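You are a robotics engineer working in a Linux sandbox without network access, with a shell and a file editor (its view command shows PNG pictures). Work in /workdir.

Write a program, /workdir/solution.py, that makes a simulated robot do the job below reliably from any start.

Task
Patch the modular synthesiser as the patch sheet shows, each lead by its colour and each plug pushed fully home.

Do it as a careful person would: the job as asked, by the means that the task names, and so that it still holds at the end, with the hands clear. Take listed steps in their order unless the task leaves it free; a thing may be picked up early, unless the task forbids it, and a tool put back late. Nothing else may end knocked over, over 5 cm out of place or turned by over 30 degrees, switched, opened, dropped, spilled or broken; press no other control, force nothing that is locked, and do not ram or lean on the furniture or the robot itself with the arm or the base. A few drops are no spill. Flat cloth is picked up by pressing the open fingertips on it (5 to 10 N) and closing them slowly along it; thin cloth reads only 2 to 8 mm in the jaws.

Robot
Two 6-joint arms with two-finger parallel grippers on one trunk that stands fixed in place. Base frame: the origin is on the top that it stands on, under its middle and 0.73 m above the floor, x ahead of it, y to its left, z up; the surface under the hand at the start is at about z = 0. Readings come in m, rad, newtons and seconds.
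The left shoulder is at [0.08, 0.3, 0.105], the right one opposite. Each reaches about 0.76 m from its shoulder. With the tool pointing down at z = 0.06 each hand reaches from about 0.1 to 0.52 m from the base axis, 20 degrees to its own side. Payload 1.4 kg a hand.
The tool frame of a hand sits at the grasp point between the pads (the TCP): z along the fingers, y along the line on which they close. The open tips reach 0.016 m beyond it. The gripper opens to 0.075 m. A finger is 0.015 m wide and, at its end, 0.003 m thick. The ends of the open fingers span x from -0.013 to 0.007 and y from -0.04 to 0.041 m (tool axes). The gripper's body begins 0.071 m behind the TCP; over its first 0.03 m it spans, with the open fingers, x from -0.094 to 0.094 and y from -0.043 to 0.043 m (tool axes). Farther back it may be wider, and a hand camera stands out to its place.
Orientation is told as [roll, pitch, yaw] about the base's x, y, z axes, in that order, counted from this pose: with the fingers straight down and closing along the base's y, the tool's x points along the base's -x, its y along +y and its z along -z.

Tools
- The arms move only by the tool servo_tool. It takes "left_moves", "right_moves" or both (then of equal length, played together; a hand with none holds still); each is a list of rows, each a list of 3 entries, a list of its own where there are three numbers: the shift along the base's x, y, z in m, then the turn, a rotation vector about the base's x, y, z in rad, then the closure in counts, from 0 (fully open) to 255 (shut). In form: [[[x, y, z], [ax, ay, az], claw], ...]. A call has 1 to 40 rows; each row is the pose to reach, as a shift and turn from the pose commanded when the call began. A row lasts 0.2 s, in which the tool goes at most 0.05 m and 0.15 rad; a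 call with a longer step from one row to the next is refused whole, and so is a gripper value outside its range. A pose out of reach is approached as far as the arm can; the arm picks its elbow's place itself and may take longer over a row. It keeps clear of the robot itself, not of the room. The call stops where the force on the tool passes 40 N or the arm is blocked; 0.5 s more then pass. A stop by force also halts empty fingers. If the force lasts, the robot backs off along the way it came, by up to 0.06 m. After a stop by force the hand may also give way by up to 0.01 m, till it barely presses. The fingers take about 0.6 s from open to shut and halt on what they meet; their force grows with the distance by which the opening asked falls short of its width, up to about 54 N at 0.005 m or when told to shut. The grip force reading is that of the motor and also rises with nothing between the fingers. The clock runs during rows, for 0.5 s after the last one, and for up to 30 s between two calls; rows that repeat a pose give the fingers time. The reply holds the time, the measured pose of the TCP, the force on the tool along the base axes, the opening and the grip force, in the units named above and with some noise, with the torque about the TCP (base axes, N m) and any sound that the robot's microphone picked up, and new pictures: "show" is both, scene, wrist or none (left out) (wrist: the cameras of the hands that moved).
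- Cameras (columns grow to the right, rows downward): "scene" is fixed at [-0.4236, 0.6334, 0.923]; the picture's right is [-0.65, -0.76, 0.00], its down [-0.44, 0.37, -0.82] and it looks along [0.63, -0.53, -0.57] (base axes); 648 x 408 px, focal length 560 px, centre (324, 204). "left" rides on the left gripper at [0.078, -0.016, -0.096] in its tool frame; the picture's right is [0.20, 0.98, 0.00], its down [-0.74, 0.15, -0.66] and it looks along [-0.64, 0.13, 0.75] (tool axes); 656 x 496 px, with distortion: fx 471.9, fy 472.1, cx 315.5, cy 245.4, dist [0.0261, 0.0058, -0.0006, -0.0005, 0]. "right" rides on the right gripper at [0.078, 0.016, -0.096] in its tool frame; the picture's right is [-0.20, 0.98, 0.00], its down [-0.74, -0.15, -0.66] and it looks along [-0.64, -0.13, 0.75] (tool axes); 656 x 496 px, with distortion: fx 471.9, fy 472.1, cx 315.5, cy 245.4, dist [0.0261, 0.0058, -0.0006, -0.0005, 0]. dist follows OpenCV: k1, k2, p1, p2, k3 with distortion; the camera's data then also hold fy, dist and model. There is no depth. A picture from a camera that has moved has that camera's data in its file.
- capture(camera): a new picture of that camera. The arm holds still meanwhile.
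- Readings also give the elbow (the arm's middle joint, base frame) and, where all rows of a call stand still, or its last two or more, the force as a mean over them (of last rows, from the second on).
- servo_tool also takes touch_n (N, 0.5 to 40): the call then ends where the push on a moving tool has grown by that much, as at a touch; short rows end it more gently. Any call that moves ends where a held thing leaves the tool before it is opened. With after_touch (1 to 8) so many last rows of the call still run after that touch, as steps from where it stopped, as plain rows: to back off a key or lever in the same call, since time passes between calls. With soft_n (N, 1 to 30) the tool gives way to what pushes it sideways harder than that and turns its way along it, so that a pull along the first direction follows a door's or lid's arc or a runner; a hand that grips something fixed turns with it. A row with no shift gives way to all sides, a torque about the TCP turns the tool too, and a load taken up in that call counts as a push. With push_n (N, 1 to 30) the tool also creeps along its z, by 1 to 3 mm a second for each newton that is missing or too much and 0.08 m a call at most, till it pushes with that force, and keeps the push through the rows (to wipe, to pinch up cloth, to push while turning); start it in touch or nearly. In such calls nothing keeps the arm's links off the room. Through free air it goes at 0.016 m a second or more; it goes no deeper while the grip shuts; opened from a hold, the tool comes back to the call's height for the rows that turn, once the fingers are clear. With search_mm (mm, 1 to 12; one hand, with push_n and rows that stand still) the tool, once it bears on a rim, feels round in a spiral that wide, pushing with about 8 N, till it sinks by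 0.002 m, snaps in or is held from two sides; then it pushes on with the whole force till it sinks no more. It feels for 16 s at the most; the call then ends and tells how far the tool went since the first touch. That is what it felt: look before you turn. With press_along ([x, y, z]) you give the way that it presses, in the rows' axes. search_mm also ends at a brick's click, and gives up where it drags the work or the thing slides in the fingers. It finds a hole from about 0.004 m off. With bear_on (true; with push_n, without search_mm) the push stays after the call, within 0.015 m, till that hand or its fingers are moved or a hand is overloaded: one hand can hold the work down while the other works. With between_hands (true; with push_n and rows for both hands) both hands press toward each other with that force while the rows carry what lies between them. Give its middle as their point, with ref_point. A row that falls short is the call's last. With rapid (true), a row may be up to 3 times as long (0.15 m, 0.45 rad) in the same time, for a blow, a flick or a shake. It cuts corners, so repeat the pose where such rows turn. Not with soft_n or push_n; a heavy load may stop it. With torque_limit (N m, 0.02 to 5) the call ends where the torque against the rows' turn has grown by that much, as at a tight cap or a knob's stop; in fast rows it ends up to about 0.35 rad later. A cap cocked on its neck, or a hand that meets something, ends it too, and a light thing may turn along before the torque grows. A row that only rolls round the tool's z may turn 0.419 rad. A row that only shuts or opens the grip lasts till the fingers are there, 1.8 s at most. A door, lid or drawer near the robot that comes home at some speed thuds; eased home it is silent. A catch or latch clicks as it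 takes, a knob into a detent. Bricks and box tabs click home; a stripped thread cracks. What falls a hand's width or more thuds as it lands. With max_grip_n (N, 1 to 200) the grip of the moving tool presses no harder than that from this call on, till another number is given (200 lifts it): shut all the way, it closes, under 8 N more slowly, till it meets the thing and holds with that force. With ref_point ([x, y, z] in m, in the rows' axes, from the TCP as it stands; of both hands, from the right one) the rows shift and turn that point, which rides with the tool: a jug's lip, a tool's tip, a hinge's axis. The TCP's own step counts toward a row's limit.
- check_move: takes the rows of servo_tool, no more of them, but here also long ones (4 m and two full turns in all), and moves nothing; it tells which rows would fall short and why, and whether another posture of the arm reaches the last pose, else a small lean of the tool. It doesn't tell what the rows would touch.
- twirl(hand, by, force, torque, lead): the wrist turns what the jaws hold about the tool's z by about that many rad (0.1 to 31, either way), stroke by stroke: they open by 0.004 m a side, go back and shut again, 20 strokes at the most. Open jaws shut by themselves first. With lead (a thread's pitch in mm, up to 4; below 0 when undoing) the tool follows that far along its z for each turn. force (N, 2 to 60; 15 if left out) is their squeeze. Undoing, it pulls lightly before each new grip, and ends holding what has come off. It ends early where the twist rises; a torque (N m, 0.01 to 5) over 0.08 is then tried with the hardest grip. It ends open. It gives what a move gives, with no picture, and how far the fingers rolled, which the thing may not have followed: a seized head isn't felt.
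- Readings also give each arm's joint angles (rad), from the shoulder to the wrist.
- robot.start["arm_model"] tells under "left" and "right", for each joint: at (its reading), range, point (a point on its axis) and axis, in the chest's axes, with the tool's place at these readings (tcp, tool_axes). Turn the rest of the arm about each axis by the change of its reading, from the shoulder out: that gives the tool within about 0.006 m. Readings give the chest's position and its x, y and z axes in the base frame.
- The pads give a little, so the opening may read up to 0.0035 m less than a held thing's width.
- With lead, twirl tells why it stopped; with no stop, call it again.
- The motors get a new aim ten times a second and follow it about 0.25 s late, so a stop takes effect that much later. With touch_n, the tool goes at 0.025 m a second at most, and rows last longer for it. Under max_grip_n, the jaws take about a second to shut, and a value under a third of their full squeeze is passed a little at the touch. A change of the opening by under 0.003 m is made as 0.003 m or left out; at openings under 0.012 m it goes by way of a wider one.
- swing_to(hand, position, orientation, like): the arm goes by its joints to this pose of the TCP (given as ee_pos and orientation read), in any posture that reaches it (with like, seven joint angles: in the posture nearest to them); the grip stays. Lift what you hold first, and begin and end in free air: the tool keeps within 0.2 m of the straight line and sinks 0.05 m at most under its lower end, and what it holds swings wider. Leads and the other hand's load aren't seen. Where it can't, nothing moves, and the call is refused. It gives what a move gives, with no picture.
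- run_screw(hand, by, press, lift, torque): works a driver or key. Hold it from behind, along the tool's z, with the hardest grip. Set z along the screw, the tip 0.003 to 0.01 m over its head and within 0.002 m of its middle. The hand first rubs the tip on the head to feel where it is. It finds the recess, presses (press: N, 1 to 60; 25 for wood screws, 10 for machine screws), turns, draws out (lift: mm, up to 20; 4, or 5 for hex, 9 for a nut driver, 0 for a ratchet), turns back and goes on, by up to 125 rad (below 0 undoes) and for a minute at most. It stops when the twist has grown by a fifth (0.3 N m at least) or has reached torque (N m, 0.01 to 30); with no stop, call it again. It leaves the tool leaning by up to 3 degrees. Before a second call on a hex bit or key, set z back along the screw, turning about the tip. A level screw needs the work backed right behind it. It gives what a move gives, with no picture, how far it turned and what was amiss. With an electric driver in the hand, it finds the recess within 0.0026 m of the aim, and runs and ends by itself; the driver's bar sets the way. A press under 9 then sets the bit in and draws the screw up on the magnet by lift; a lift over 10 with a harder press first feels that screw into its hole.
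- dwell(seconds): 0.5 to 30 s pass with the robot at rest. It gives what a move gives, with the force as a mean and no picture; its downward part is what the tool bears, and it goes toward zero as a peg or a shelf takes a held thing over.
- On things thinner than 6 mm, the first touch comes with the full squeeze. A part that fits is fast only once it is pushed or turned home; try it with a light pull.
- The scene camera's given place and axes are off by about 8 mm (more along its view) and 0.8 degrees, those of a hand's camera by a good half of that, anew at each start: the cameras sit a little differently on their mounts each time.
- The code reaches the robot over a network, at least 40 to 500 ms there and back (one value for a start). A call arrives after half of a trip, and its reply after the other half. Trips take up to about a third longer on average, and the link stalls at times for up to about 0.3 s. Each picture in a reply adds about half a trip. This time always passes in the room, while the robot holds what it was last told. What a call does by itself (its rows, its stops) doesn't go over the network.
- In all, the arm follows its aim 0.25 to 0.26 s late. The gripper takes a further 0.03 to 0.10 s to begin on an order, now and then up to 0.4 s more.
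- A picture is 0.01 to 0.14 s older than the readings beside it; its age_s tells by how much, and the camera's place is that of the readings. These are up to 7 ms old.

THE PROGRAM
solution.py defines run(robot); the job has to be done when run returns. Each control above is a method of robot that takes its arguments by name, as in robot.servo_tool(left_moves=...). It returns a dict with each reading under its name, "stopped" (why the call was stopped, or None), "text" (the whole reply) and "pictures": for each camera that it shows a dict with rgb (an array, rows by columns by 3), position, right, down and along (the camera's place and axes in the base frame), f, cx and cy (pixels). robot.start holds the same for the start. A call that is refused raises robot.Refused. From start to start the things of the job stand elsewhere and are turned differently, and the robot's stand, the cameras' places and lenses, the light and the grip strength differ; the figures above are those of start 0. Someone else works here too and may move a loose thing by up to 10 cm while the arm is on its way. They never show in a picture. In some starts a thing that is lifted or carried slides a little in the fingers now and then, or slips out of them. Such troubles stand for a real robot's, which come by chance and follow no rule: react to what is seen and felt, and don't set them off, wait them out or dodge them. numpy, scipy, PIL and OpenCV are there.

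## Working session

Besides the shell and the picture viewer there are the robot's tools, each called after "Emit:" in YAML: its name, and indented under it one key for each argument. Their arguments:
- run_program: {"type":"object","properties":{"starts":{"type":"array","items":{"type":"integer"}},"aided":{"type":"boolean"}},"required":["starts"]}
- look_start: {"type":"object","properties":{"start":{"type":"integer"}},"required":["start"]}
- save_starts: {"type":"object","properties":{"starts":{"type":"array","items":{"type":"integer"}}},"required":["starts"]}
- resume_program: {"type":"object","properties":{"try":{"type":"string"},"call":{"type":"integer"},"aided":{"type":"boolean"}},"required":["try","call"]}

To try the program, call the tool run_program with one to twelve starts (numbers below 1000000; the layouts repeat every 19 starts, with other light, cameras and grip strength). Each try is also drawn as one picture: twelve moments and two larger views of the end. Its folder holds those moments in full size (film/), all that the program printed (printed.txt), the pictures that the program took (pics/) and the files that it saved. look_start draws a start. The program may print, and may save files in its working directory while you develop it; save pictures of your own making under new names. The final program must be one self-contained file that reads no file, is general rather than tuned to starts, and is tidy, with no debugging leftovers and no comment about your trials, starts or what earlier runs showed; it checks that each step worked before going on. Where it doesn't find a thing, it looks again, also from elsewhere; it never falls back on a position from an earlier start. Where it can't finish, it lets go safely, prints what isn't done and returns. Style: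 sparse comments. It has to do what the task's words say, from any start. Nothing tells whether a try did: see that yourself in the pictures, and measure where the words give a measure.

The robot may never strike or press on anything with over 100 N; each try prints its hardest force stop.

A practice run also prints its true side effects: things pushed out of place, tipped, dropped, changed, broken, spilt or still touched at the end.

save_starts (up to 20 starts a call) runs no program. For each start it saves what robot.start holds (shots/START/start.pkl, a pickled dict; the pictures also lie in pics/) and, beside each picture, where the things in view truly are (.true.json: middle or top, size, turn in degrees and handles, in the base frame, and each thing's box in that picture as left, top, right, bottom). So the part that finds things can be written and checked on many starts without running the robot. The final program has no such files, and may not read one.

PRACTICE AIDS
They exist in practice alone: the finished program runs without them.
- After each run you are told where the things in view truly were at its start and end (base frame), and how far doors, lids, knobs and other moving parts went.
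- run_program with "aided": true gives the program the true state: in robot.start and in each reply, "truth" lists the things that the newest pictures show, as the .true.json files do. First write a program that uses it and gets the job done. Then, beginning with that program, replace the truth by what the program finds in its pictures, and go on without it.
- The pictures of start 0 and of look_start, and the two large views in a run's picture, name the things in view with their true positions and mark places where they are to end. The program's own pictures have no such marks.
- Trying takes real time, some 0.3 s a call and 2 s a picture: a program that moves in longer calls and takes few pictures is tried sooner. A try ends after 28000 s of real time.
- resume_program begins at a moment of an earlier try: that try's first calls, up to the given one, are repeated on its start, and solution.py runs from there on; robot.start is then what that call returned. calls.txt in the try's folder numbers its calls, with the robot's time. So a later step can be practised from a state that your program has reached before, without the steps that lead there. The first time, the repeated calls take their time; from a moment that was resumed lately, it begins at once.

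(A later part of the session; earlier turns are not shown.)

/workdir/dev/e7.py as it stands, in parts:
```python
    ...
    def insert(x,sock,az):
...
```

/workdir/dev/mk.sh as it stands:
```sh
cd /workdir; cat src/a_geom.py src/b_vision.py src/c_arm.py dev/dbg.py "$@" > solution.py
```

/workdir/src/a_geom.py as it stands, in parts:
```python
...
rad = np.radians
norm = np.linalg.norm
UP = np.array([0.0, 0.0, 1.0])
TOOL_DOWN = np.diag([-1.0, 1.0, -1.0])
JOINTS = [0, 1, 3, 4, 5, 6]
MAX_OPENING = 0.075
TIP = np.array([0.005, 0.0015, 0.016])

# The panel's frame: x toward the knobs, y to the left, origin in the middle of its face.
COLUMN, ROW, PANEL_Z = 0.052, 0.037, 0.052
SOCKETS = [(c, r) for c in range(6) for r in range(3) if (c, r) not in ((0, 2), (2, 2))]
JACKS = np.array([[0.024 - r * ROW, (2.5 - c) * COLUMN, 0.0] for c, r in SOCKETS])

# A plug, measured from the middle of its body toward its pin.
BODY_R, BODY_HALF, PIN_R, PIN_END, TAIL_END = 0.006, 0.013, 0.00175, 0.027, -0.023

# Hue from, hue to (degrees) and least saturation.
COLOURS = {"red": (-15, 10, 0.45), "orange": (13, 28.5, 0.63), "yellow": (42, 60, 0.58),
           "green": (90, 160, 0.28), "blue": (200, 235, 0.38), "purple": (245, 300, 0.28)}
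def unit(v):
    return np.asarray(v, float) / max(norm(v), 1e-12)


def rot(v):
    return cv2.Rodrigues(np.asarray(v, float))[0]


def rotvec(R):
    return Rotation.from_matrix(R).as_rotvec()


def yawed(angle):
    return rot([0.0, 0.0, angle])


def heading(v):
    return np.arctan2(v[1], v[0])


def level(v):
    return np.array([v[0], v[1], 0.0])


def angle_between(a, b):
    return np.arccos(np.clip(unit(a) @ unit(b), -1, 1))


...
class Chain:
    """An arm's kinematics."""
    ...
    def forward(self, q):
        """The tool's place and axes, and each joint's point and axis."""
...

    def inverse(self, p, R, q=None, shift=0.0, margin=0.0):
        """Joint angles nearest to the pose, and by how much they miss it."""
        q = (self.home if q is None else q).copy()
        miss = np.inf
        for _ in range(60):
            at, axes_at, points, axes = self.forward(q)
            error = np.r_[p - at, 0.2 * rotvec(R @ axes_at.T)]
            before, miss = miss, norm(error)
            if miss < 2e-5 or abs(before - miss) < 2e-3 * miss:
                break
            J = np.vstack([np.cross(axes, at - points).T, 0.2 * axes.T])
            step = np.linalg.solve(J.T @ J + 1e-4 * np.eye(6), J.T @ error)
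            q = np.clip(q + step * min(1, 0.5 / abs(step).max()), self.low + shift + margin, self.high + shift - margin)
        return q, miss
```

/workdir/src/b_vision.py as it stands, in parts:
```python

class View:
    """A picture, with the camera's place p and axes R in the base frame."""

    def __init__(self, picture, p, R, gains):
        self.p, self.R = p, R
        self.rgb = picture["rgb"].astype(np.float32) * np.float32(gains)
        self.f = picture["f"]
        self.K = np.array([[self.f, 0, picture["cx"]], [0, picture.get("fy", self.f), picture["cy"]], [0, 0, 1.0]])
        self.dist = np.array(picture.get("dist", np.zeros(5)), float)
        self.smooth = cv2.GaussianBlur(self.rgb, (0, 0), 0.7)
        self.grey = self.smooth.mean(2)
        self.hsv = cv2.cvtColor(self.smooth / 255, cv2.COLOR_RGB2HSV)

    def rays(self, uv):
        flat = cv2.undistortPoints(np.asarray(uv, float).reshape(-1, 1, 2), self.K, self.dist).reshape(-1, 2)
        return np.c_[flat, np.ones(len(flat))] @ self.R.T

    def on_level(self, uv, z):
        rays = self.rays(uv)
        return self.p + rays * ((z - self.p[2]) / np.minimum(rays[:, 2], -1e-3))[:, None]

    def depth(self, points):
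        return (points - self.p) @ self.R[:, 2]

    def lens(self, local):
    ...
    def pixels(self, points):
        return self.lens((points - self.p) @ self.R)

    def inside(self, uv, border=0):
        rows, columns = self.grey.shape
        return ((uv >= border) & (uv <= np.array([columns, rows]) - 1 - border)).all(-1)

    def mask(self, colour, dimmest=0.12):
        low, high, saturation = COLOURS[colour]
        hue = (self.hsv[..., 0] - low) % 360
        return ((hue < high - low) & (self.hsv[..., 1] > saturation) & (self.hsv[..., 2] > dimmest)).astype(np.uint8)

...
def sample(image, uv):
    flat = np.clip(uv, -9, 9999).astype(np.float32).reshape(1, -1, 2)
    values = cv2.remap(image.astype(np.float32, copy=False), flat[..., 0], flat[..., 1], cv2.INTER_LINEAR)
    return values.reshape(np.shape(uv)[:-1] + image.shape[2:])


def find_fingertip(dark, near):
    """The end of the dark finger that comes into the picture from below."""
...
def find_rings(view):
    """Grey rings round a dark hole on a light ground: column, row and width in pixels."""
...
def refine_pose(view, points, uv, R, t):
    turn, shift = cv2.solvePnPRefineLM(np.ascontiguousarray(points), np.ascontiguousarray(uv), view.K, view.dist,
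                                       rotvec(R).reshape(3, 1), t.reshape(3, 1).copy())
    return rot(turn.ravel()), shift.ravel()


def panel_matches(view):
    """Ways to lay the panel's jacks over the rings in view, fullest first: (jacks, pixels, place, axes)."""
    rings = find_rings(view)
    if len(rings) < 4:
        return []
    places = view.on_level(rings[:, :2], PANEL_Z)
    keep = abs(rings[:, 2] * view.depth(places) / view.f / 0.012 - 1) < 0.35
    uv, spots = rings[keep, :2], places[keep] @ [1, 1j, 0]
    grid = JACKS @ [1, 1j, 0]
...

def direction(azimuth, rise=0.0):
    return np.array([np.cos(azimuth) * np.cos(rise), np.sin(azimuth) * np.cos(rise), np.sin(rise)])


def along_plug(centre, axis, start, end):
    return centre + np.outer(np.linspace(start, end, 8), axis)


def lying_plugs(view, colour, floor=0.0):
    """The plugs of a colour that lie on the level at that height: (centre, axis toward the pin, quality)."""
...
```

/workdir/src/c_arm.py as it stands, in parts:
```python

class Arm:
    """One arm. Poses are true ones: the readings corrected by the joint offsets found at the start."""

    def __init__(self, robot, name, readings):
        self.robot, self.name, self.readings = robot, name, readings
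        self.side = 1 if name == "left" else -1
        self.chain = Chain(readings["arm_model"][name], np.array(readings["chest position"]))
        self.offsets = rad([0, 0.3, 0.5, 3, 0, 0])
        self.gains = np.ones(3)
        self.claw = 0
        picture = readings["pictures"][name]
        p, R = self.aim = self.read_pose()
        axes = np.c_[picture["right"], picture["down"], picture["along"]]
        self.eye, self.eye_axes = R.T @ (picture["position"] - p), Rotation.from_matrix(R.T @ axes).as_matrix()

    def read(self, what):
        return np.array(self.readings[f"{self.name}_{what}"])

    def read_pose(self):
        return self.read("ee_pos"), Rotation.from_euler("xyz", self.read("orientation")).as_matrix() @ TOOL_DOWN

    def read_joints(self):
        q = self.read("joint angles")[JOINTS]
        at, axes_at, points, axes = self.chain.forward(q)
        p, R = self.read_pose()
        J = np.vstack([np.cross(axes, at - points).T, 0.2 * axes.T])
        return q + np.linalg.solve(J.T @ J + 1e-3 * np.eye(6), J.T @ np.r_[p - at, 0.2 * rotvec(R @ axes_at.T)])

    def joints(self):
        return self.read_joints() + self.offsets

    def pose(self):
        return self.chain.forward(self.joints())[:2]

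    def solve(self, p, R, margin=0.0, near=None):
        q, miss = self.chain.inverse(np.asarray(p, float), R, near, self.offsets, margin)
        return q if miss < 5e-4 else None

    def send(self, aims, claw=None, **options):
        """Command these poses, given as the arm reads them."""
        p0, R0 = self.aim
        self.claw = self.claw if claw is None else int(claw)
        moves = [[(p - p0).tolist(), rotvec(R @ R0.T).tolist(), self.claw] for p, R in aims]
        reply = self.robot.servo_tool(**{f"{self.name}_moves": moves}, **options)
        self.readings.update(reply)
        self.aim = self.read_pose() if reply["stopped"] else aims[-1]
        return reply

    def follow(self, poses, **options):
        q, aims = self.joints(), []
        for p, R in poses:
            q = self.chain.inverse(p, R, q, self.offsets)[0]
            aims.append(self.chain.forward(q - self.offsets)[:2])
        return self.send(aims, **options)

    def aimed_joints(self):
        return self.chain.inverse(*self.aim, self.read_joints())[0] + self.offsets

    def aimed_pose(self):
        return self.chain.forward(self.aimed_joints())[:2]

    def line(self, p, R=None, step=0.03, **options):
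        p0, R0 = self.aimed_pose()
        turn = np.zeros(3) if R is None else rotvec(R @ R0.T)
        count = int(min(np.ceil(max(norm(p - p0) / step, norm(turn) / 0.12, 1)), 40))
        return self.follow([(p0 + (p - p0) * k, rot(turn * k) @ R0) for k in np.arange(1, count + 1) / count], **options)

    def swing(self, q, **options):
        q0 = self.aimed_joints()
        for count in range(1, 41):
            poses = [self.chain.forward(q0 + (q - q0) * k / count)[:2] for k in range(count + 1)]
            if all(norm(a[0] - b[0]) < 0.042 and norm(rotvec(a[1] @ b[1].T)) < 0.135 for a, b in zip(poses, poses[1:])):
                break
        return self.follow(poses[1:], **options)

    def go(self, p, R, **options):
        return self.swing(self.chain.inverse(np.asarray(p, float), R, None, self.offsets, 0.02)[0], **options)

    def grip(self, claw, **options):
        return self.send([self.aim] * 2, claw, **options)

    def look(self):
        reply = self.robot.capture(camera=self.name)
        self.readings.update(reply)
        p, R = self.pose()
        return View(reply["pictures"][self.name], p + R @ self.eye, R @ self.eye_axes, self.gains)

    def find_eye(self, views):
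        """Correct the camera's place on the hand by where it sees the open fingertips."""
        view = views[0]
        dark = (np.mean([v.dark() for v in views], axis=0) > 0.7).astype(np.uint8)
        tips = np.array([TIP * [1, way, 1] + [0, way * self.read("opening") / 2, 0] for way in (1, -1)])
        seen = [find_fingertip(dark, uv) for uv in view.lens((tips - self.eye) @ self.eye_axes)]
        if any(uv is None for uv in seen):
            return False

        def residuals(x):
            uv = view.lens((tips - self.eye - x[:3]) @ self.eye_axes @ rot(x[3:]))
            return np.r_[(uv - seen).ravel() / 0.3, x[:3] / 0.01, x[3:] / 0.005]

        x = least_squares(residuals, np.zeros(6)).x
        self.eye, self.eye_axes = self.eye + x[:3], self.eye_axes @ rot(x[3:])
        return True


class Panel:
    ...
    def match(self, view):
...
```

View /workdir/pics/z.png

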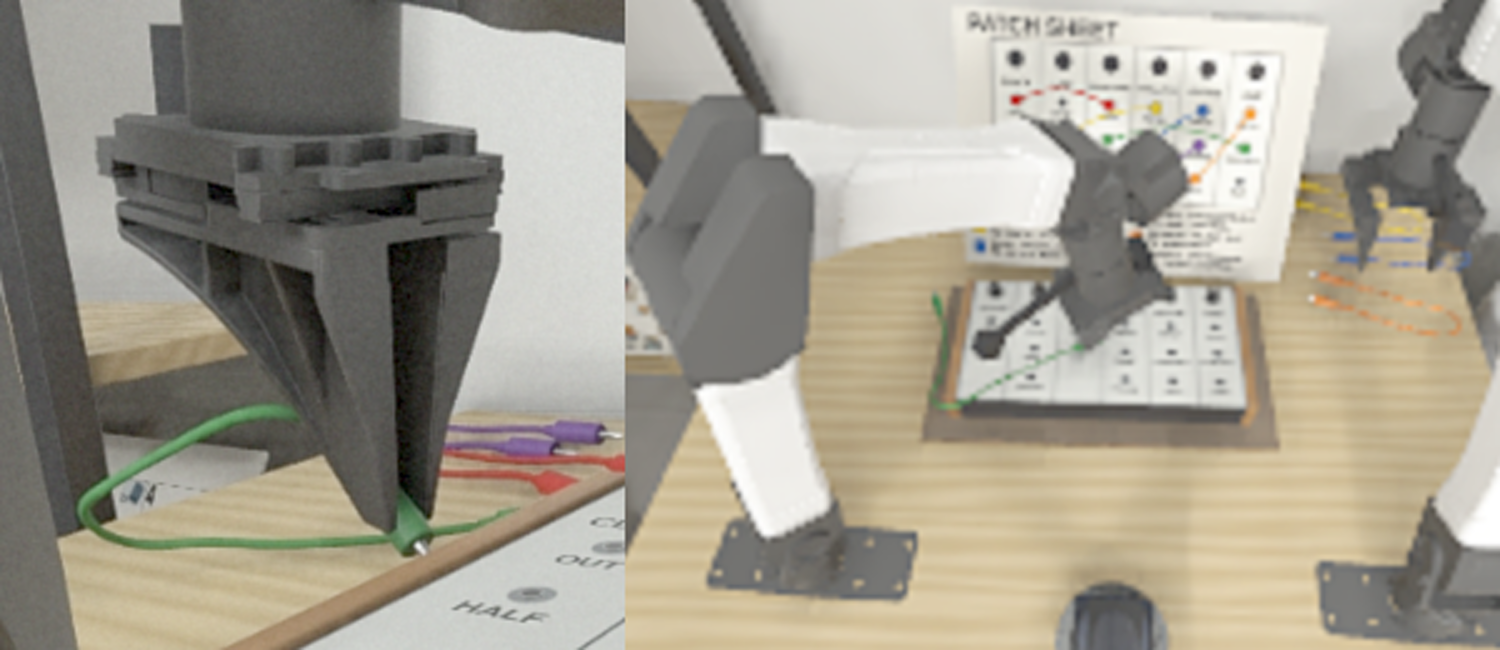

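```bash
cd /workdir; cp -r src src_old; python3 - <<'EOF'
s=open('src/a_geom.py').read()
s=s.replace('''TIP = np.array([0.005, 0.0015, 0.016])
''','''STIFFNESS = np.array([80.0, 80.0, 80.0, 10.0, 10.0, 10.0])
USUAL_OFFSETS, OFFSET_SPREAD = rad([0, 1.4, -0.6, 2.3, 0, 0]), rad([1.3, 0.8, 0.8, 1.5, 2, 2])

# In the tool's frame: a fingertip, where a plug is pinched, and a finger's sections (z, thickness, least x).
TIP = np.array([0.005, 0.0015, 0.016])
PINCH = np.array([-0.001, 0.0, 0.011])
FINGER = np.array([[0.016, 0.002, -0.005], [-0.015, 0.0075, -0.022], [-0.036, 0.016, -0.045], [-0.056, 0.024, -0.088]])
''')
s=s.replace('''JACKS = np.array([[0.024 - r * ROW, (2.5 - c) * COLUMN, 0.0] for c, r in SOCKETS])
''','''JACKS = np.array([[0.024 - r * ROW, (2.5 - c) * COLUMN, 0.0] for c, r in SOCKETS])
HALF_DEPTH, HALF_WIDTH = 0.084, 0.169
SHEET_SCALE, SHEET_LEAN = 1.067, rad(30)
''')
s=s.replace('''# A plug, measured from the middle of its body toward its pin.
BODY_R, BODY_HALF, PIN_R, PIN_END, TAIL_END = 0.006, 0.013, 0.00175, 0.027, -0.023
''','''# A plug, measured from the middle of its body toward its pin: body, tail and cable, as (place, radius) of their ends.
BODY_R, PIN_END = 0.006, 0.027
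PLUG = [[(0.013, BODY_R), (-0.013, BODY_R)], [(-0.011, 0.0043), (-0.023, 0.0028)], [(-0.021, 0.002), (-0.045, 0.002)]]
''')
s=s.replace('''def angle_between(''','''def direction(azimuth, rise=0.0):
    return np.array([np.cos(azimuth) * np.cos(rise), np.sin(azimuth) * np.cos(rise), np.sin(rise)])


def wrapped(angle):
    return (angle + np.pi) % (2 * np.pi) - np.pi


def angle_between(''')
s=s.replace('''    def inverse(self, p, R, q=None, shift=0.0, margin=0.0):''','''    def inverse(self, p, R, q=None, shift=0.0, margin=0.0, weight=0.2):''').replace("0.2 * rotvec(R @ axes_at.T)]\n            before","weight * rotvec(R @ axes_at.T)]\n            before").replace("0.2 * axes.T])\n            step","weight * axes.T])\n            step")
open('src/a_geom.py','w').write(s)

s=open('src/b_vision.py').read()
head=s[:s.index('def panel_matches')]
head=head.replace('''    def __init__(self, picture, p, R, gains):
        self.p, self.R = p, R
''','''    def __init__(self, picture, p, R, gains, fingers=()):
        self.p, self.R = p, R
''').replace('''cv2.COLOR_RGB2HSV)
''','''cv2.COLOR_RGB2HSV)
        self.hand = np.zeros(self.grey.shape, np.uint8)
        for corners in fingers:
            cv2.fillConvexPoly(self.hand, cv2.convexHull(self.pixels(corners).round().astype(np.int32)), 1)
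        self.hand = cv2.dilate(self.hand, disc(5))
''').replace('''    def on_level(self, uv, z):
        rays = self.rays(uv)
        return self.p + rays * ((z - self.p[2]) / np.minimum(rays[:, 2], -1e-3))[:, None]
''','''    def on_plane(self, uv, point, normal=UP):
        rays = self.rays(uv)
        return self.p + rays * ((point - self.p) @ normal / np.minimum(rays @ normal, -1e-3))[:, None]
''').replace('''    def mask(self, colour, dimmest=0.12):''','''    def sees(self, points, border=5):
        uv = self.pixels(points)
        return (self.depth(points) > 0.03) & self.inside(uv, border) & (sample(self.hand, uv) < 0.5)

    def mask(self, colour, dimmest=0.1):''').replace('''

class View:''','''

def disc(size):
    return cv2.getStructuringElement(cv2.MORPH_ELLIPSE, (size, size))


class View:''')
tail='''def grid_matches(view, uv, origin, axes, scale=1.0, slack=1.2):
    """Ways to lay the jacks' pattern over marks that lie near a plane, fullest first: (jacks, marks, place, axes)."""
    if len(uv) < 4:
        return []
    spots = (view.on_plane(uv, origin, axes[:, 2]) - origin) @ axes @ [1, 1j, 0]
    pattern = JACKS * scale
    grid = pattern @ [1, 1j, 0]
    guesses = {}
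    for a in spots:
        for turn in np.r_[(spots - a) / (1j * COLUMN), (spots - a) / ROW] / scale:
            if 0.7 < abs(turn) < 1.4 and abs(np.angle(turn)) < 0.75:
                for node in grid:
                    gaps = abs((a + (grid - node) * turn)[:, None] - spots)
                    hit = np.nonzero(gaps.min(1) < 0.011)[0]
                    if len(hit) >= 4:
                        guesses[tuple(hit), tuple(gaps.argmin(1)[hit])] = a - node * turn, np.angle(turn)
    found = {}
    for (hit, seen), (centre, yaw) in sorted(guesses.items(), key=lambda guess: -len(guess[0][0]))[:60]:
        R, t = view.R.T @ axes @ yawed(yaw), view.R.T @ (origin + axes @ [centre.real, centre.imag, 0] - view.p)
        for tolerance in (6, 2 * slack, slack):
            R, t = refine_pose(view, pattern[list(hit)], uv[list(seen)], R, t)
            gaps = norm(view.lens(pattern @ R.T + t)[:, None] - uv, axis=2)
            hit = np.nonzero(gaps.min(1) < tolerance)[0]
            seen = gaps.argmin(1)[hit]
            if len(hit) < 4:
                break
        if len(hit) >= 4 and (view.R @ R)[:, 2] @ axes[:, 2] > 0.97:
            found[tuple(hit), tuple(seen)] = hit, seen, view.p + view.R @ t, view.R @ R
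    return sorted(found.values(), key=lambda match: -len(match[0]))


def panel_rings(view):
    rings = find_rings(view)
    if not len(rings):
        return rings[:, :2]
    depths = view.depth(view.on_plane(rings[:, :2], PANEL_Z * UP))
    return rings[abs(rings[:, 2] * depths / view.f / 0.012 - 1) < 0.35, :2]


def read_sheet(view, origin, axes):
    """The jacks of each colour and the drawing's place and axes, if all of the drawing is in view."""
    size = 0.017 * view.f / view.depth(origin)
    marks, colours = list(find_rings(view)[:, :2]), {}
    for colour in COLOURS:
        dots = cv2.morphologyEx(view.mask(colour), cv2.MORPH_OPEN, disc(int(0.4 * size) | 1))
        for middle in cv2.connectedComponentsWithStats(dots)[3][1:]:
            colours[len(marks)] = colour
            marks.append(middle)
    matches = grid_matches(view, np.array(marks), origin, axes, SHEET_SCALE, slack=2.5)
    if not matches or (len(matches) > 1 and len(matches[1][0]) == len(matches[0][0])):
        return None
    jacks, seen, p, R = matches[0]
    patch = {}
    for jack, mark in zip(jacks, seen):
        if mark in colours:
            patch.setdefault(colours[mark], []).append(int(jack))
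    nodes = SHEET_SCALE * JACKS @ R.T + p
    dotted = sum(sample(view.mask(colour), view.pixels(nodes)) > 0.5 for colour in COLOURS).sum()
    if view.sees(nodes).all() and patch and dotted == 2 * len(patch) and all(len(pair) == 2 for pair in patch.values()):
        return patch, p, R
    return None


def local_mean(image, where, sigma):
    weight = where.astype(np.float32)
    total = cv2.GaussianBlur(image * weight[..., None], (0, 0), sigma)
    return total / (cv2.GaussianBlur(weight, (0, 0), sigma)[..., None] + 1e-6)


class Outline:
    """How far each pixel is covered by one colour, to fit plugs to."""

    def __init__(self, view, colour, dimmest=0.1):
        self.view = view
        self.mask = cv2.morphologyEx(view.mask(colour, dimmest), cv2.MORPH_OPEN, np.ones((2, 2), np.uint8), anchor=(0, 0))
        self.mask = cv2.morphologyEx(view.mask(colour, dimmest) & cv2.dilate(self.mask, disc(5)), cv2.MORPH_CLOSE, disc(5))
        core, outside = cv2.erode(self.mask, disc(3)), cv2.dilate(self.mask, disc(7)) == 0
        behind = local_mean(view.rgb, outside, 2.0)
        span = local_mean(view.rgb, core, 2.0) - behind
        self.cover = np.clip(((view.smooth - behind) * span).sum(2) / ((span * span).sum(2) + 1), 0, 1)
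        self.cover[outside] = 0
        self.cover[cv2.erode(core, disc(3)) > 0] = 1
        self.known = cv2.dilate(view.hand & (self.mask == 0), disc(5)) == 0

    def distance(self, uv, centre, axis):
        """How far outside a plug's silhouette these pixels lie."""
        across = unit(np.cross(axis, self.view.p - centre))
        turns = np.linspace(0, 2 * np.pi, 24, endpoint=False)
        circle = np.outer(np.cos(turns), across) + np.outer(np.sin(turns), np.cross(axis, across))
        rims = self.view.pixels(np.array([[centre + at * axis + r * circle for at, r in part] for part in PLUG]))
        nearest = np.inf
        for rim in rims.reshape(len(PLUG), -1, 2):
            hull = rim[cv2.convexHull(rim.astype(np.float32), returnPoints=False).ravel()]
            normals = (np.roll(hull, -1, axis=0) - hull)[:, ::-1] * [1, -1]
            normals /= norm(normals, axis=1, keepdims=True) + 1e-12
            nearest = np.minimum(nearest, (uv @ normals.T - (hull * normals).sum(1)).max(1))
        return nearest

    def band(self, centre, axis, reach, step):
        """The pixels near a plug's outline, their distance from it, and which of them can be seen."""
        ends = self.view.pixels(np.array([centre + 0.013 * axis, centre - 0.026 * axis]))
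        extra = 1.3 * BODY_R * self.view.f / self.view.depth(centre) + reach
        low, high = np.clip([ends.min(0) - extra, ends.max(0) + extra], -100, 800).astype(int)
        uv = np.mgrid[low[0]:high[0] + 1:step, low[1]:high[1] + 1:step].reshape(2, -1).T
        uv = uv[((uv - ends[1]) @ (ends[0] - ends[1]) > 0) | (norm(uv - ends.mean(0), axis=1) < extra)]
        distance = self.distance(uv, centre, axis)
        uv, distance = uv[abs(distance) < reach], distance[abs(distance) < reach]
        seen = self.view.inside(uv)
        seen[seen] = self.known[uv[seen, 1], uv[seen, 0]]
        return uv, distance, seen

    def fit(self, pose_of, x, prior, blurs=(0.2, 0.12, 0.06, 0.03, 0.0)):
        """The parameters x whose plug, as pose_of gives it, fits the colour's edges best."""
        x = np.array(x, float)
        for blur in blurs:
            centre, axis = pose_of(x)
            if not 0.06 < self.view.depth(centre) < 0.8:
                break
            soft = max(blur * 2 * BODY_R * self.view.f / self.view.depth(centre), 0.7)
            step = max(1, int(soft))
            uv, _, seen = self.band(centre, axis, 3 * soft + 1, step)
            uv = uv[seen]
            if len(uv) < 20:
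                break
            cover = self.cover[uv[:, 1], uv[:, 0]]

            def residuals(y):
                model = 0.5 - 0.5 * np.tanh(self.distance(uv, *pose_of(y)) / (2 * soft))
                return np.r_[(model - cover) * step * 1.2 / np.sqrt(soft), prior(y)]

            for _ in range(3):
                r = residuals(x)
                J = np.array([(residuals(x + 1e-6 * e) - r) / 1e-6 for e in np.eye(len(x))]).T
                change = np.linalg.lstsq(J, -r, rcond=None)[0]
                x = next((x + k * change for k in (0.8, 0.3) if norm(residuals(x + k * change)) < norm(r)), x)
        return x

    def judge(self, centre, axis):
        """The share of a plug's outline that is in view, and the share of that which doesn't fit."""
        if not 0.06 < self.view.depth(centre) < 0.8:
            return 0.0, 1.0
        slack = max(0.0004 * self.view.f / self.view.depth(centre), 0.8)
        uv, distance, seen = self.band(centre, axis, 3.5 * slack, 1)
        clear = seen & (abs(distance) > slack)
        if clear.sum() < 20:
            return 0.0, 1.0
        return seen.mean(), np.mean((self.cover[uv[clear, 1], uv[clear, 0]] > 0.5) != (distance[clear] < 0))

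    def plugs(self):
        """The plugs in view, as (centre, axis toward the pin), and the places of what may be more of them."""
        view = self.view
        rows, columns = np.nonzero(self.mask)
        if not len(rows):
            return [], []
        uv = np.c_[columns, rows]
        thickness = cv2.distanceTransform(self.mask, cv2.DIST_L2, 5)[rows, columns]
        depths = np.minimum(view.depth(view.on_plane(uv, BODY_R * UP)), 0.5)
        core = np.zeros_like(self.mask)
        core[rows, columns] = thickness * depths / view.f > 0.0043
        count, labels = cv2.connectedComponents(core)
        plugs, hints = [], []
        for label in range(1, count):
            part = labels[rows, columns] == label
            widest = thickness[part].max()
            part &= thickness > 0.75 * widest
            if part.sum() < 10:
                continue
            ray = view.rays(uv[part].mean(0))[0]
            middle = view.p + ray * min(BODY_R * view.f / widest, depths[part].mean())
            if middle[2] > 0.12 or view.depth(middle) > 0.48:
                continue
            spread = np.cov(view.on_plane(uv[part], middle)[:, :2].T)
            plug = self.best_plug(middle, heading(np.linalg.eigh(spread)[1][:, 1]))
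            if plug is None:
                hints.append(middle)
            elif all(norm(plug[0] - other[0]) > 0.008 for other in plugs):
                plugs.append(plug)
        return plugs, hints

    def best_plug(self, middle, azimuth):
        def pose_of(x):
            return x[:3], direction(x[3], x[4])

        fits = []
        for rise in (0.0, -0.8):
            for way in (0, np.pi):
                guess = np.r_[middle, azimuth + way, rise]
                plug = pose_of(self.fit(pose_of, guess, lambda x: (x - guess) / [0.02, 0.02, 0.008, 1, 0.1 - 0.3 * rise]))
                seen, wrong = self.judge(*plug)
                if seen > 0.75 and -0.02 < plug[0][2] < 0.12:
                    fits.append((wrong, plug))
            if fits and min(fit[0] for fit in fits) < 0.025:
                break
        wrong, plug = min(fits, key=lambda fit: fit[0], default=(1, None))
        return plug if wrong < 0.1 else None


def in_hand(x):
    """A held plug's centre and axis in the tool's frame, from its place, its slant and its skew."""
    return x[:3], np.array([np.sin(x[3]) * np.cos(x[4]), np.sin(x[4]), np.cos(x[3]) * np.cos(x[4])])


def find_pin_end(view, centre, axis):
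    """The pixel where a plug's pin ends, if it stands out from what is behind it."""
    across = unit(np.cross(axis, view.p - centre))
    along = PIN_END + np.arange(-32, 33) * 0.00025
    line = centre + np.outer(along, axis)
    strips = [sample(view.smooth, view.pixels(line + across * offset)) for offset in (-0.003, -0.0005, 0.0005, 0.003)]
    pin = (strips[1] + strips[2]) / 2
    contrast = np.minimum(norm(pin - strips[0], axis=1), norm(pin - strips[3], axis=1))
    drop = np.convolve(contrast, np.r_[-np.ones(8), 0, np.ones(8)] / 8, "valid")
    end = drop.argmax() + 8
    before, after = contrast[end - 8:end - 2].mean(), contrast[end + 3:end + 9].mean()
    return view.pixels(line[end]) if before > max(18, 3 * after) and 8 < end < len(along) - 9 else None
'''
open('src/b_vision.py','w').write(head+tail)

open('src/c_arm.py','w').write('''

class Arm:
    """One arm. Poses are true ones: the readings corrected by the joint offsets found at the start."""

    def __init__(self, robot, name, readings):
        self.robot, self.name, self.readings = robot, name, readings
        self.side = 1 if name == "left" else -1
        self.chain = Chain(readings["arm_model"][name], np.array(readings["chest position"]))
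        self.base = level(self.chain.points[0])
        self.offsets = USUAL_OFFSETS
        self.gains = np.ones(3)
        self.claw = 0
        self.sounds = ""
        picture = readings["pictures"][name]
        p, R = self.aim = self.read_pose()
        axes = np.c_[picture["right"], picture["down"], picture["along"]]
        self.eye, self.eye_axes = R.T @ (picture["position"] - p), Rotation.from_matrix(R.T @ axes).as_matrix()

    def read(self, what):
        return np.array(self.readings[f"{self.name}_{what}"])

    def read_pose(self):
        return self.read("ee_pos"), Rotation.from_euler("xyz", self.read("orientation")).as_matrix() @ TOOL_DOWN

    def read_joints(self):
        q = self.read("joint angles")[JOINTS]
        at, axes_at, points, axes = self.chain.forward(q)
        p, R = self.read_pose()
        J = np.vstack([np.cross(axes, at - points).T, 0.2 * axes.T])
        return q + np.linalg.solve(J.T @ J + 1e-3 * np.eye(6), J.T @ np.r_[p - at, 0.2 * rotvec(R @ axes_at.T)])

    def joints(self):
        return self.read_joints() + self.offsets

    def aimed_joints(self):
        return self.chain.inverse(*self.aim, self.read_joints())[0] + self.offsets

    def pose(self, q=None):
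        return self.chain.forward(self.joints() if q is None else q)[:2]

    def nearest(self, p, R, near=None, margin=0.02, weight=0.2):
        return self.chain.inverse(np.asarray(p, float), R, near, self.offsets, margin, weight)

    def solve(self, p, R, margin=0.04):
        outward = heading(p - self.base)
        near = self.chain.home.copy()
        near[0], near[5] = -outward, wrapped(heading(R[:, 1]) - np.pi / 2 - outward)
        if abs(near[5]) > 2.7:
            return None
        q, miss = self.nearest(p, R, near, margin)
        return q if miss < 5e-4 else None

    def note(self, reply):
        self.readings.update(reply)
        self.sounds += str(reply.get("heard") or "")
        return reply

    def send(self, path, claw=None, **options):
        """Aim at these joint angles, one row each or more where the step is long. False if the arm was stopped."""
        self.claw = self.claw if claw is None else int(claw)
        aims = [self.aim]
        for q in path:
            (p0, R0), (p, R) = aims[-1], self.pose(np.clip(q - self.offsets, self.chain.low, self.chain.high))
            turn = rotvec(R @ R0.T)
            count = int(max(norm(p - p0) / 0.048, norm(turn) / 0.145)) + 1
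            aims += [(p0 + (p - p0) * k / count, rot(turn * k / count) @ R0) for k in range(1, count + 1)]
        for first in range(1, len(aims), 40):
            p0, R0 = self.aim
            rows = aims[first:first + 40]
            moves = [[(p - p0).tolist(), rotvec(R @ R0.T).tolist(), self.claw] for p, R in rows]
            if self.note(self.robot.servo_tool(**{f"{self.name}_moves": moves}, **options))["stopped"]:
                self.aim = self.read_pose()
                return False
            self.aim = rows[-1]
        return True

    def between(self, q0, q1, step=0.035):
        poses = [self.pose(q0 + (q1 - q0) * k / 4) for k in range(5)]
        steps = [max(norm(a[0] - b[0]) / step, norm(rotvec(a[1] @ b[1].T)) / 0.13) for a, b in zip(poses, poses[1:])]
        count = int(4 * max(steps)) + 1
        return [q0 + (q1 - q0) * k / count for k in range(1, count + 1)]

    def through(self, stations, step=0.035):
        stations = [self.aimed_joints(), *stations]
        return [q for a, b in zip(stations, stations[1:]) for q in self.between(a, b, step)]

    def shifted(self, q, shift, weight=0.2):
        p, R = self.pose(q)
        return self.nearest(p + shift, R, q, 0.01, weight)[0]

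    def nudge(self, shift, step=0.008):
        return self.send(self.through([self.shifted(self.aimed_joints(), shift)], step))

    def pushing(self, q, force, point):
        """The aim that makes the soft joints, standing at q, bear with this force on a point of the tool."""
        p, R, points, axes = self.chain.forward(q)
        return q + np.cross(axes, p + R @ point - points) @ force / STIFFNESS

    def grip(self, claw, **options):
        return self.send([self.aimed_joints()] * 2, claw, **options)

    def finger_sections(self, opening):
        return np.array([[[[x, way * (opening / 2 + y), z] for x, y in ((0.0065, 0), (0.0065, thick), (rear, 0.6 * thick), (rear, 0))]
                          for z, thick, rear in FINGER] for way in (1, -1)])

    def view(self, picture):
        p, R = self.pose()
        sections = self.finger_sections(self.read("opening"))
        solids = [finger[k:k + 2].reshape(-1, 3) for finger in sections for k in range(len(FINGER) - 1)]
        solids.append(np.array([[x, y, z] for x in (0.008, -0.094) for y in (-0.05, 0.05) for z in (-0.056, -0.09)]))
        return View(picture, p + R @ self.eye, R @ self.eye_axes, self.gains, [solid @ R.T + p for solid in solids])

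    def look(self):
        return self.view(self.note(self.robot.capture(camera=self.name))["pictures"][self.name])

    def spheres(self, q, opening):
        """Middles and radii of spheres that cover the hand and the arm, with some room to spare."""
        p, R, points, axes = self.chain.forward(q)
        sections = self.finger_sections(opening)
        shares = np.linspace(0, 1, 5)[:, None, None, None, None]
        fingers = (sections[:, :-1] * (1 - shares) + sections[:, 1:] * shares).reshape(-1, 3)
        plate = [[x, y, -0.075] for x in (0.004, -0.044, -0.09) for y in (-0.04, 0.04)]
        hand = np.vstack([fingers, plate, [self.eye, [0.03, 0, -0.11], [-0.044, 0, -0.115], [-0.044, 0, -0.165]]])
        links = [points[4] + 0.02 * axes[4], *np.linspace(points[3], points[2], 5), *np.linspace(points[2], self.base, 5)]
        radii = np.r_[0.001 + 0.09 * (0.016 - fingers[:, 2]), [0.012] * 6, 0.022, 0.015, 0.04, 0.04, [0.048] * 11]
        return np.vstack([hand @ R.T + p, links]), radii

    def find_eye(self, views):
        """Correct the camera's place on the hand by where it sees the open fingertips."""
        view = views[0]
        dark = (np.mean([v.dark() for v in views], axis=0) > 0.6).astype(np.uint8)
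        tips = np.array([TIP * [1, way, 1] + [0, way * self.read("opening") / 2, 0] for way in (1, -1)])
        seen = [find_fingertip(dark, uv) for uv in view.lens((tips - self.eye) @ self.eye_axes)]
        if any(uv is None for uv in seen):
            return False

        def residuals(x):
            uv = view.lens((tips - self.eye - x[:3]) @ self.eye_axes @ rot(x[3:]))
            return np.r_[(uv - seen).ravel() / 0.3, x[:3] / 0.01, x[3:] / 0.005]

        x = least_squares(residuals, np.zeros(6)).x
        self.eye, self.eye_axes = self.eye + x[:3], self.eye_axes @ rot(x[3:])
        return True

    def held_plug(self, view, colour, guess, with_pin=False):
        """How a plug of that colour sits in the fingers (see in_hand), or None."""
        if not 0.008 < self.read("opening") < 0.0138:
            return None
        p, R = self.pose()
        outline = Outline(view, colour, dimmest=0.04)
        usual = np.array([guess[0], 0, guess[2], guess[3], 0])

        def pose_of(x):
            centre, axis = in_hand(x)
            return p + R @ centre, R @ axis

        def prior(x):
            return (x - usual) / [0.004, 0.0004, 0.004, 0.15, 0.01]

        def pinned(x):
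            centre, axis = pose_of(x)
            return np.r_[prior(x), (view.pixels(centre + PIN_END * axis) - end) / 0.5]

        fits = []
        for shift in (0, 0.006, -0.006):
            x = outline.fit(pose_of, usual + shift * np.r_[in_hand(usual)[1], 0, 0], prior)
            seen, wrong = outline.judge(*pose_of(x))
            fits.append((wrong + (seen < 0.15), x))
            if fits[-1][0] < 0.04:
                break
        wrong, x = min(fits, key=lambda fit: fit[0])
        if wrong > 0.2:
            return None
        end = find_pin_end(view, *pose_of(x)) if with_pin else None
        return x if end is None else outline.fit(pose_of, x, pinned, blurs=(0.0, 0.0))
''')
EOF
cat > dev/ld.py <<'EOF'
import glob as _g
for _f in sorted(_g.glob('/workdir/src/*.py')): exec(compile(open(_f).read(),_f,'exec'))
import pickle,sys,time,glob,re;sys.path.insert(0,'/workdir/dev');from mont import mont
np.set_printoptions(precision=4,suppress=True,linewidth=200)
def rundir(r): return glob.glob(f'/workdir/runs/{r}')[0] if glob.glob(f'/workdir/runs/{r}') else glob.glob(f'/workdir/runs/{r}*')[0]
def load(r):
    L=pickle.load(open(rundir(r)+'/log.pkl','rb'))
    for l in L: l['dir']=rundir(r)
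    return L
ST=pickle.load(open('/workdir/shots/9/start.pkl','rb'))
def pic(l):
    p=l['pictures'][l['cam']]
    if 'rgb' not in p: p=dict(p,rgb=cv2.imread(sorted(glob.glob(l['dir']+'/pics/*.png'),key=lambda f:int(re.findall(r'(\d+)_\w+.png',f)[0]))[l['k']-l['total']])[...,::-1].copy())
    return p
def armof(l):
    rd=dict(ST);rd['arm_model']=l.get('arm_model',rd['arm_model']);a=Arm(None,l['cam'],rd);rd.update(l);p,R=l['pose']
    q=a.read_joints();a.offsets=a.chain.inverse(p,R,q,0,-1)[0]-q;a.eye=R.T@(l['vp']-p);a.eye_axes=R.T@l['vR'];a.gains=l['gains'];return a
def vw(l): return armof(l).view(pic(l))
def bgr(l): return np.ascontiguousarray(pic(l)['rgb'][...,::-1])
def flip(im): return np.ascontiguousarray(im[::-1,::-1])
def draw_plug(im,o,ce,ax,col=(255,255,0)):
    uv,d,seen=o.band(ce,ax,0.5,1);ok=o.view.inside(uv)
    im[uv[ok,1],uv[ok,0]]=(0,0,255);im[uv[seen,1],uv[seen,0]]=col
    cv2.circle(im,tuple(o.view.pixels(ce+PIN_END*ax).round().astype(int)),1,col,-1)
EOF
cat > dev/t14.py <<'EOF'
exec(open('/workdir/dev/ld.py').read())
ims=[]
for run,idx,al in(('010',[0,1],62),('010',[4,5,6,7,8],25),('009',[8],25),('008',[0,1,3],54),('007',[0,6],45),('012',[2,16],-65)):
  L=load(run)
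  for i in idx:
    l=L[i];a=armof(l);v=vw(l);p,R=a.pose();t0=time.time();g=np.array([-0.002,0,0.014,rad(al),0])
    x=a.held_plug(v,'green',g);t1=time.time();y=a.held_plug(v,'green',g,True)
    T=[t for t in l['truth'] if t['name']=='green patch plug' and norm(t['centre']-p)<0.05][0]
    im=bgr(l);o=Outline(v,'green',0.04)
    if x is not None:
        ce,ax=in_hand(y);draw_plug(im,o,p+R@ce,R@ax)
        print(run,i,'%.2fs'%(t1-t0),(x*[1e3,1e3,1e3,57.3,57.3]).round(1),(y*[1e3,1e3,1e3,57.3,57.3]).round(1),'tilt %.1f'%np.degrees(angle_between(R@ax,-UP)),T['tilt'],((p+R@(ce+0.002*ax)-T['centre'])*1e3).round(1),np.round(o.judge(p+R@ce,R@ax),2))
    else: print(run,i,None)
    ims.append(cv2.resize(flip(im)[150:400,280:410],None,fx=1.5,fy=1.5))
cv2.imwrite('/workdir/pics/z.png',np.vstack([np.hstack(ims[:8]),np.hstack((ims[8:]+ims[:1])[:8])]))
EOF
python3 dev/t14.py
```

```text
010 0 0.13s [-2.2  0.4 13.5 66.2 -0.4] [-2.8  0.5 13.7 72.6 -1.4] tilt 101.3 90 [-13.9   2.1  -1.6] [0.47 0.01]
010 1 0.11s [-1.7  0.3 12.8 67.2 -0.3] [-1.5  0.3 12.7 65.4 -0. ] tilt 55.9 52 [-12.8   1.8  -1.2] [0.47 0.  ]
010 4 0.10s [-5.1  0.2 15.3 22.8  1.3] [-6.9  0.5 17.6 31.5  0.2] tilt 26.7 25 [-12.4   4.6  -2.9] [0.36 0.  ]
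010 5 0.10s [-3.7 -0.3 12.8 26.9  0.7] [-4.5 -0.2 13.7 39.6 -0.8] tilt 12.9 3 [-12.   -0.2   0.1] [0.36 0.02]
010 6 0.12s [-5.   0.1 15.1 22.7  1.2] [-7.   0.6 17.7 32.2  0.1] tilt 5.5 3 [-10.4   5.   -2.1] [0.36 0.  ]
010 7 0.10s [-4.7  0.1 14.8 22.   1.3] [-6.4  0.4 16.9 28.8  0.5] tilt 2.4 3 [-10.6   4.1  -1.6] [0.36 0.  ]
010 8 0.10s [ 0.3 -0.8  8.5 10.3  2.8] [ 0.5 -0.8  8.3  9.6  2.8] tilt 17.4 3 [-13.4  -5.1   2. ] [0.34 0.  ]
009 8 0.10s [-2.9 -0.3 12.1 19.8  2.3] [-4.3 -0.1 13.8 25.2  1.7] tilt 9.6 17 [-10.8  -0.4   1. ] [0.42 0.  ]
008 0 0.15s [ 1.5  0.3 16.  50.   0.7] [ 1.5  0.3 16.  50.   0.7] tilt 87.3 90 [-13.5   2.2  -1.1] [0.5 0. ]
008 1 0.14s [ 2.2  0.2 15.2 67.6 -1.2] [ 6.4 -0.3 13.  61.7 -0.6] tilt 6.9 2 [-14.    0.4  -0.9] [0.55 0.16]
008 3 0.33s [ 3.4 -0.2 12.8 52.2  1.5] [ 3.3 -0.3 12.7 49.7  1.9] tilt 4.5 1 [-12.    0.5   1.8] [0.5  0.06]
007 0 0.11s [-0.3  0.3 14.  65.4 -0. ] [-0.3  0.3 14.  65.4 -0. ] tilt 55.3 53 [-12.    2.6  -1. ] [0.53 0.02]
007 6 0.11s [-1.5  0.3 15.3 37.3  1.4] [-1.3  0.3 15.1 44.2  0.6] tilt 39.4 41 [-11.7   2.1  -0.8] [0.5  0.03]
012 2 0.19s [  0.1   0.4  16.3 -42.2   4. ] [  1.5   0.   14.3 -41.4   4.3] tilt 69.4 90 [-12.2   4.7  -2.9] [0.55 0.18]
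012 16 0.10s [  0.   -0.   19.8 -67.7  -4. ] [  0.   -0.   19.8 -67.7  -4. ] tilt 81.7 84 [-11.9   1.4  -1.9] [0.59 0.  ]
```

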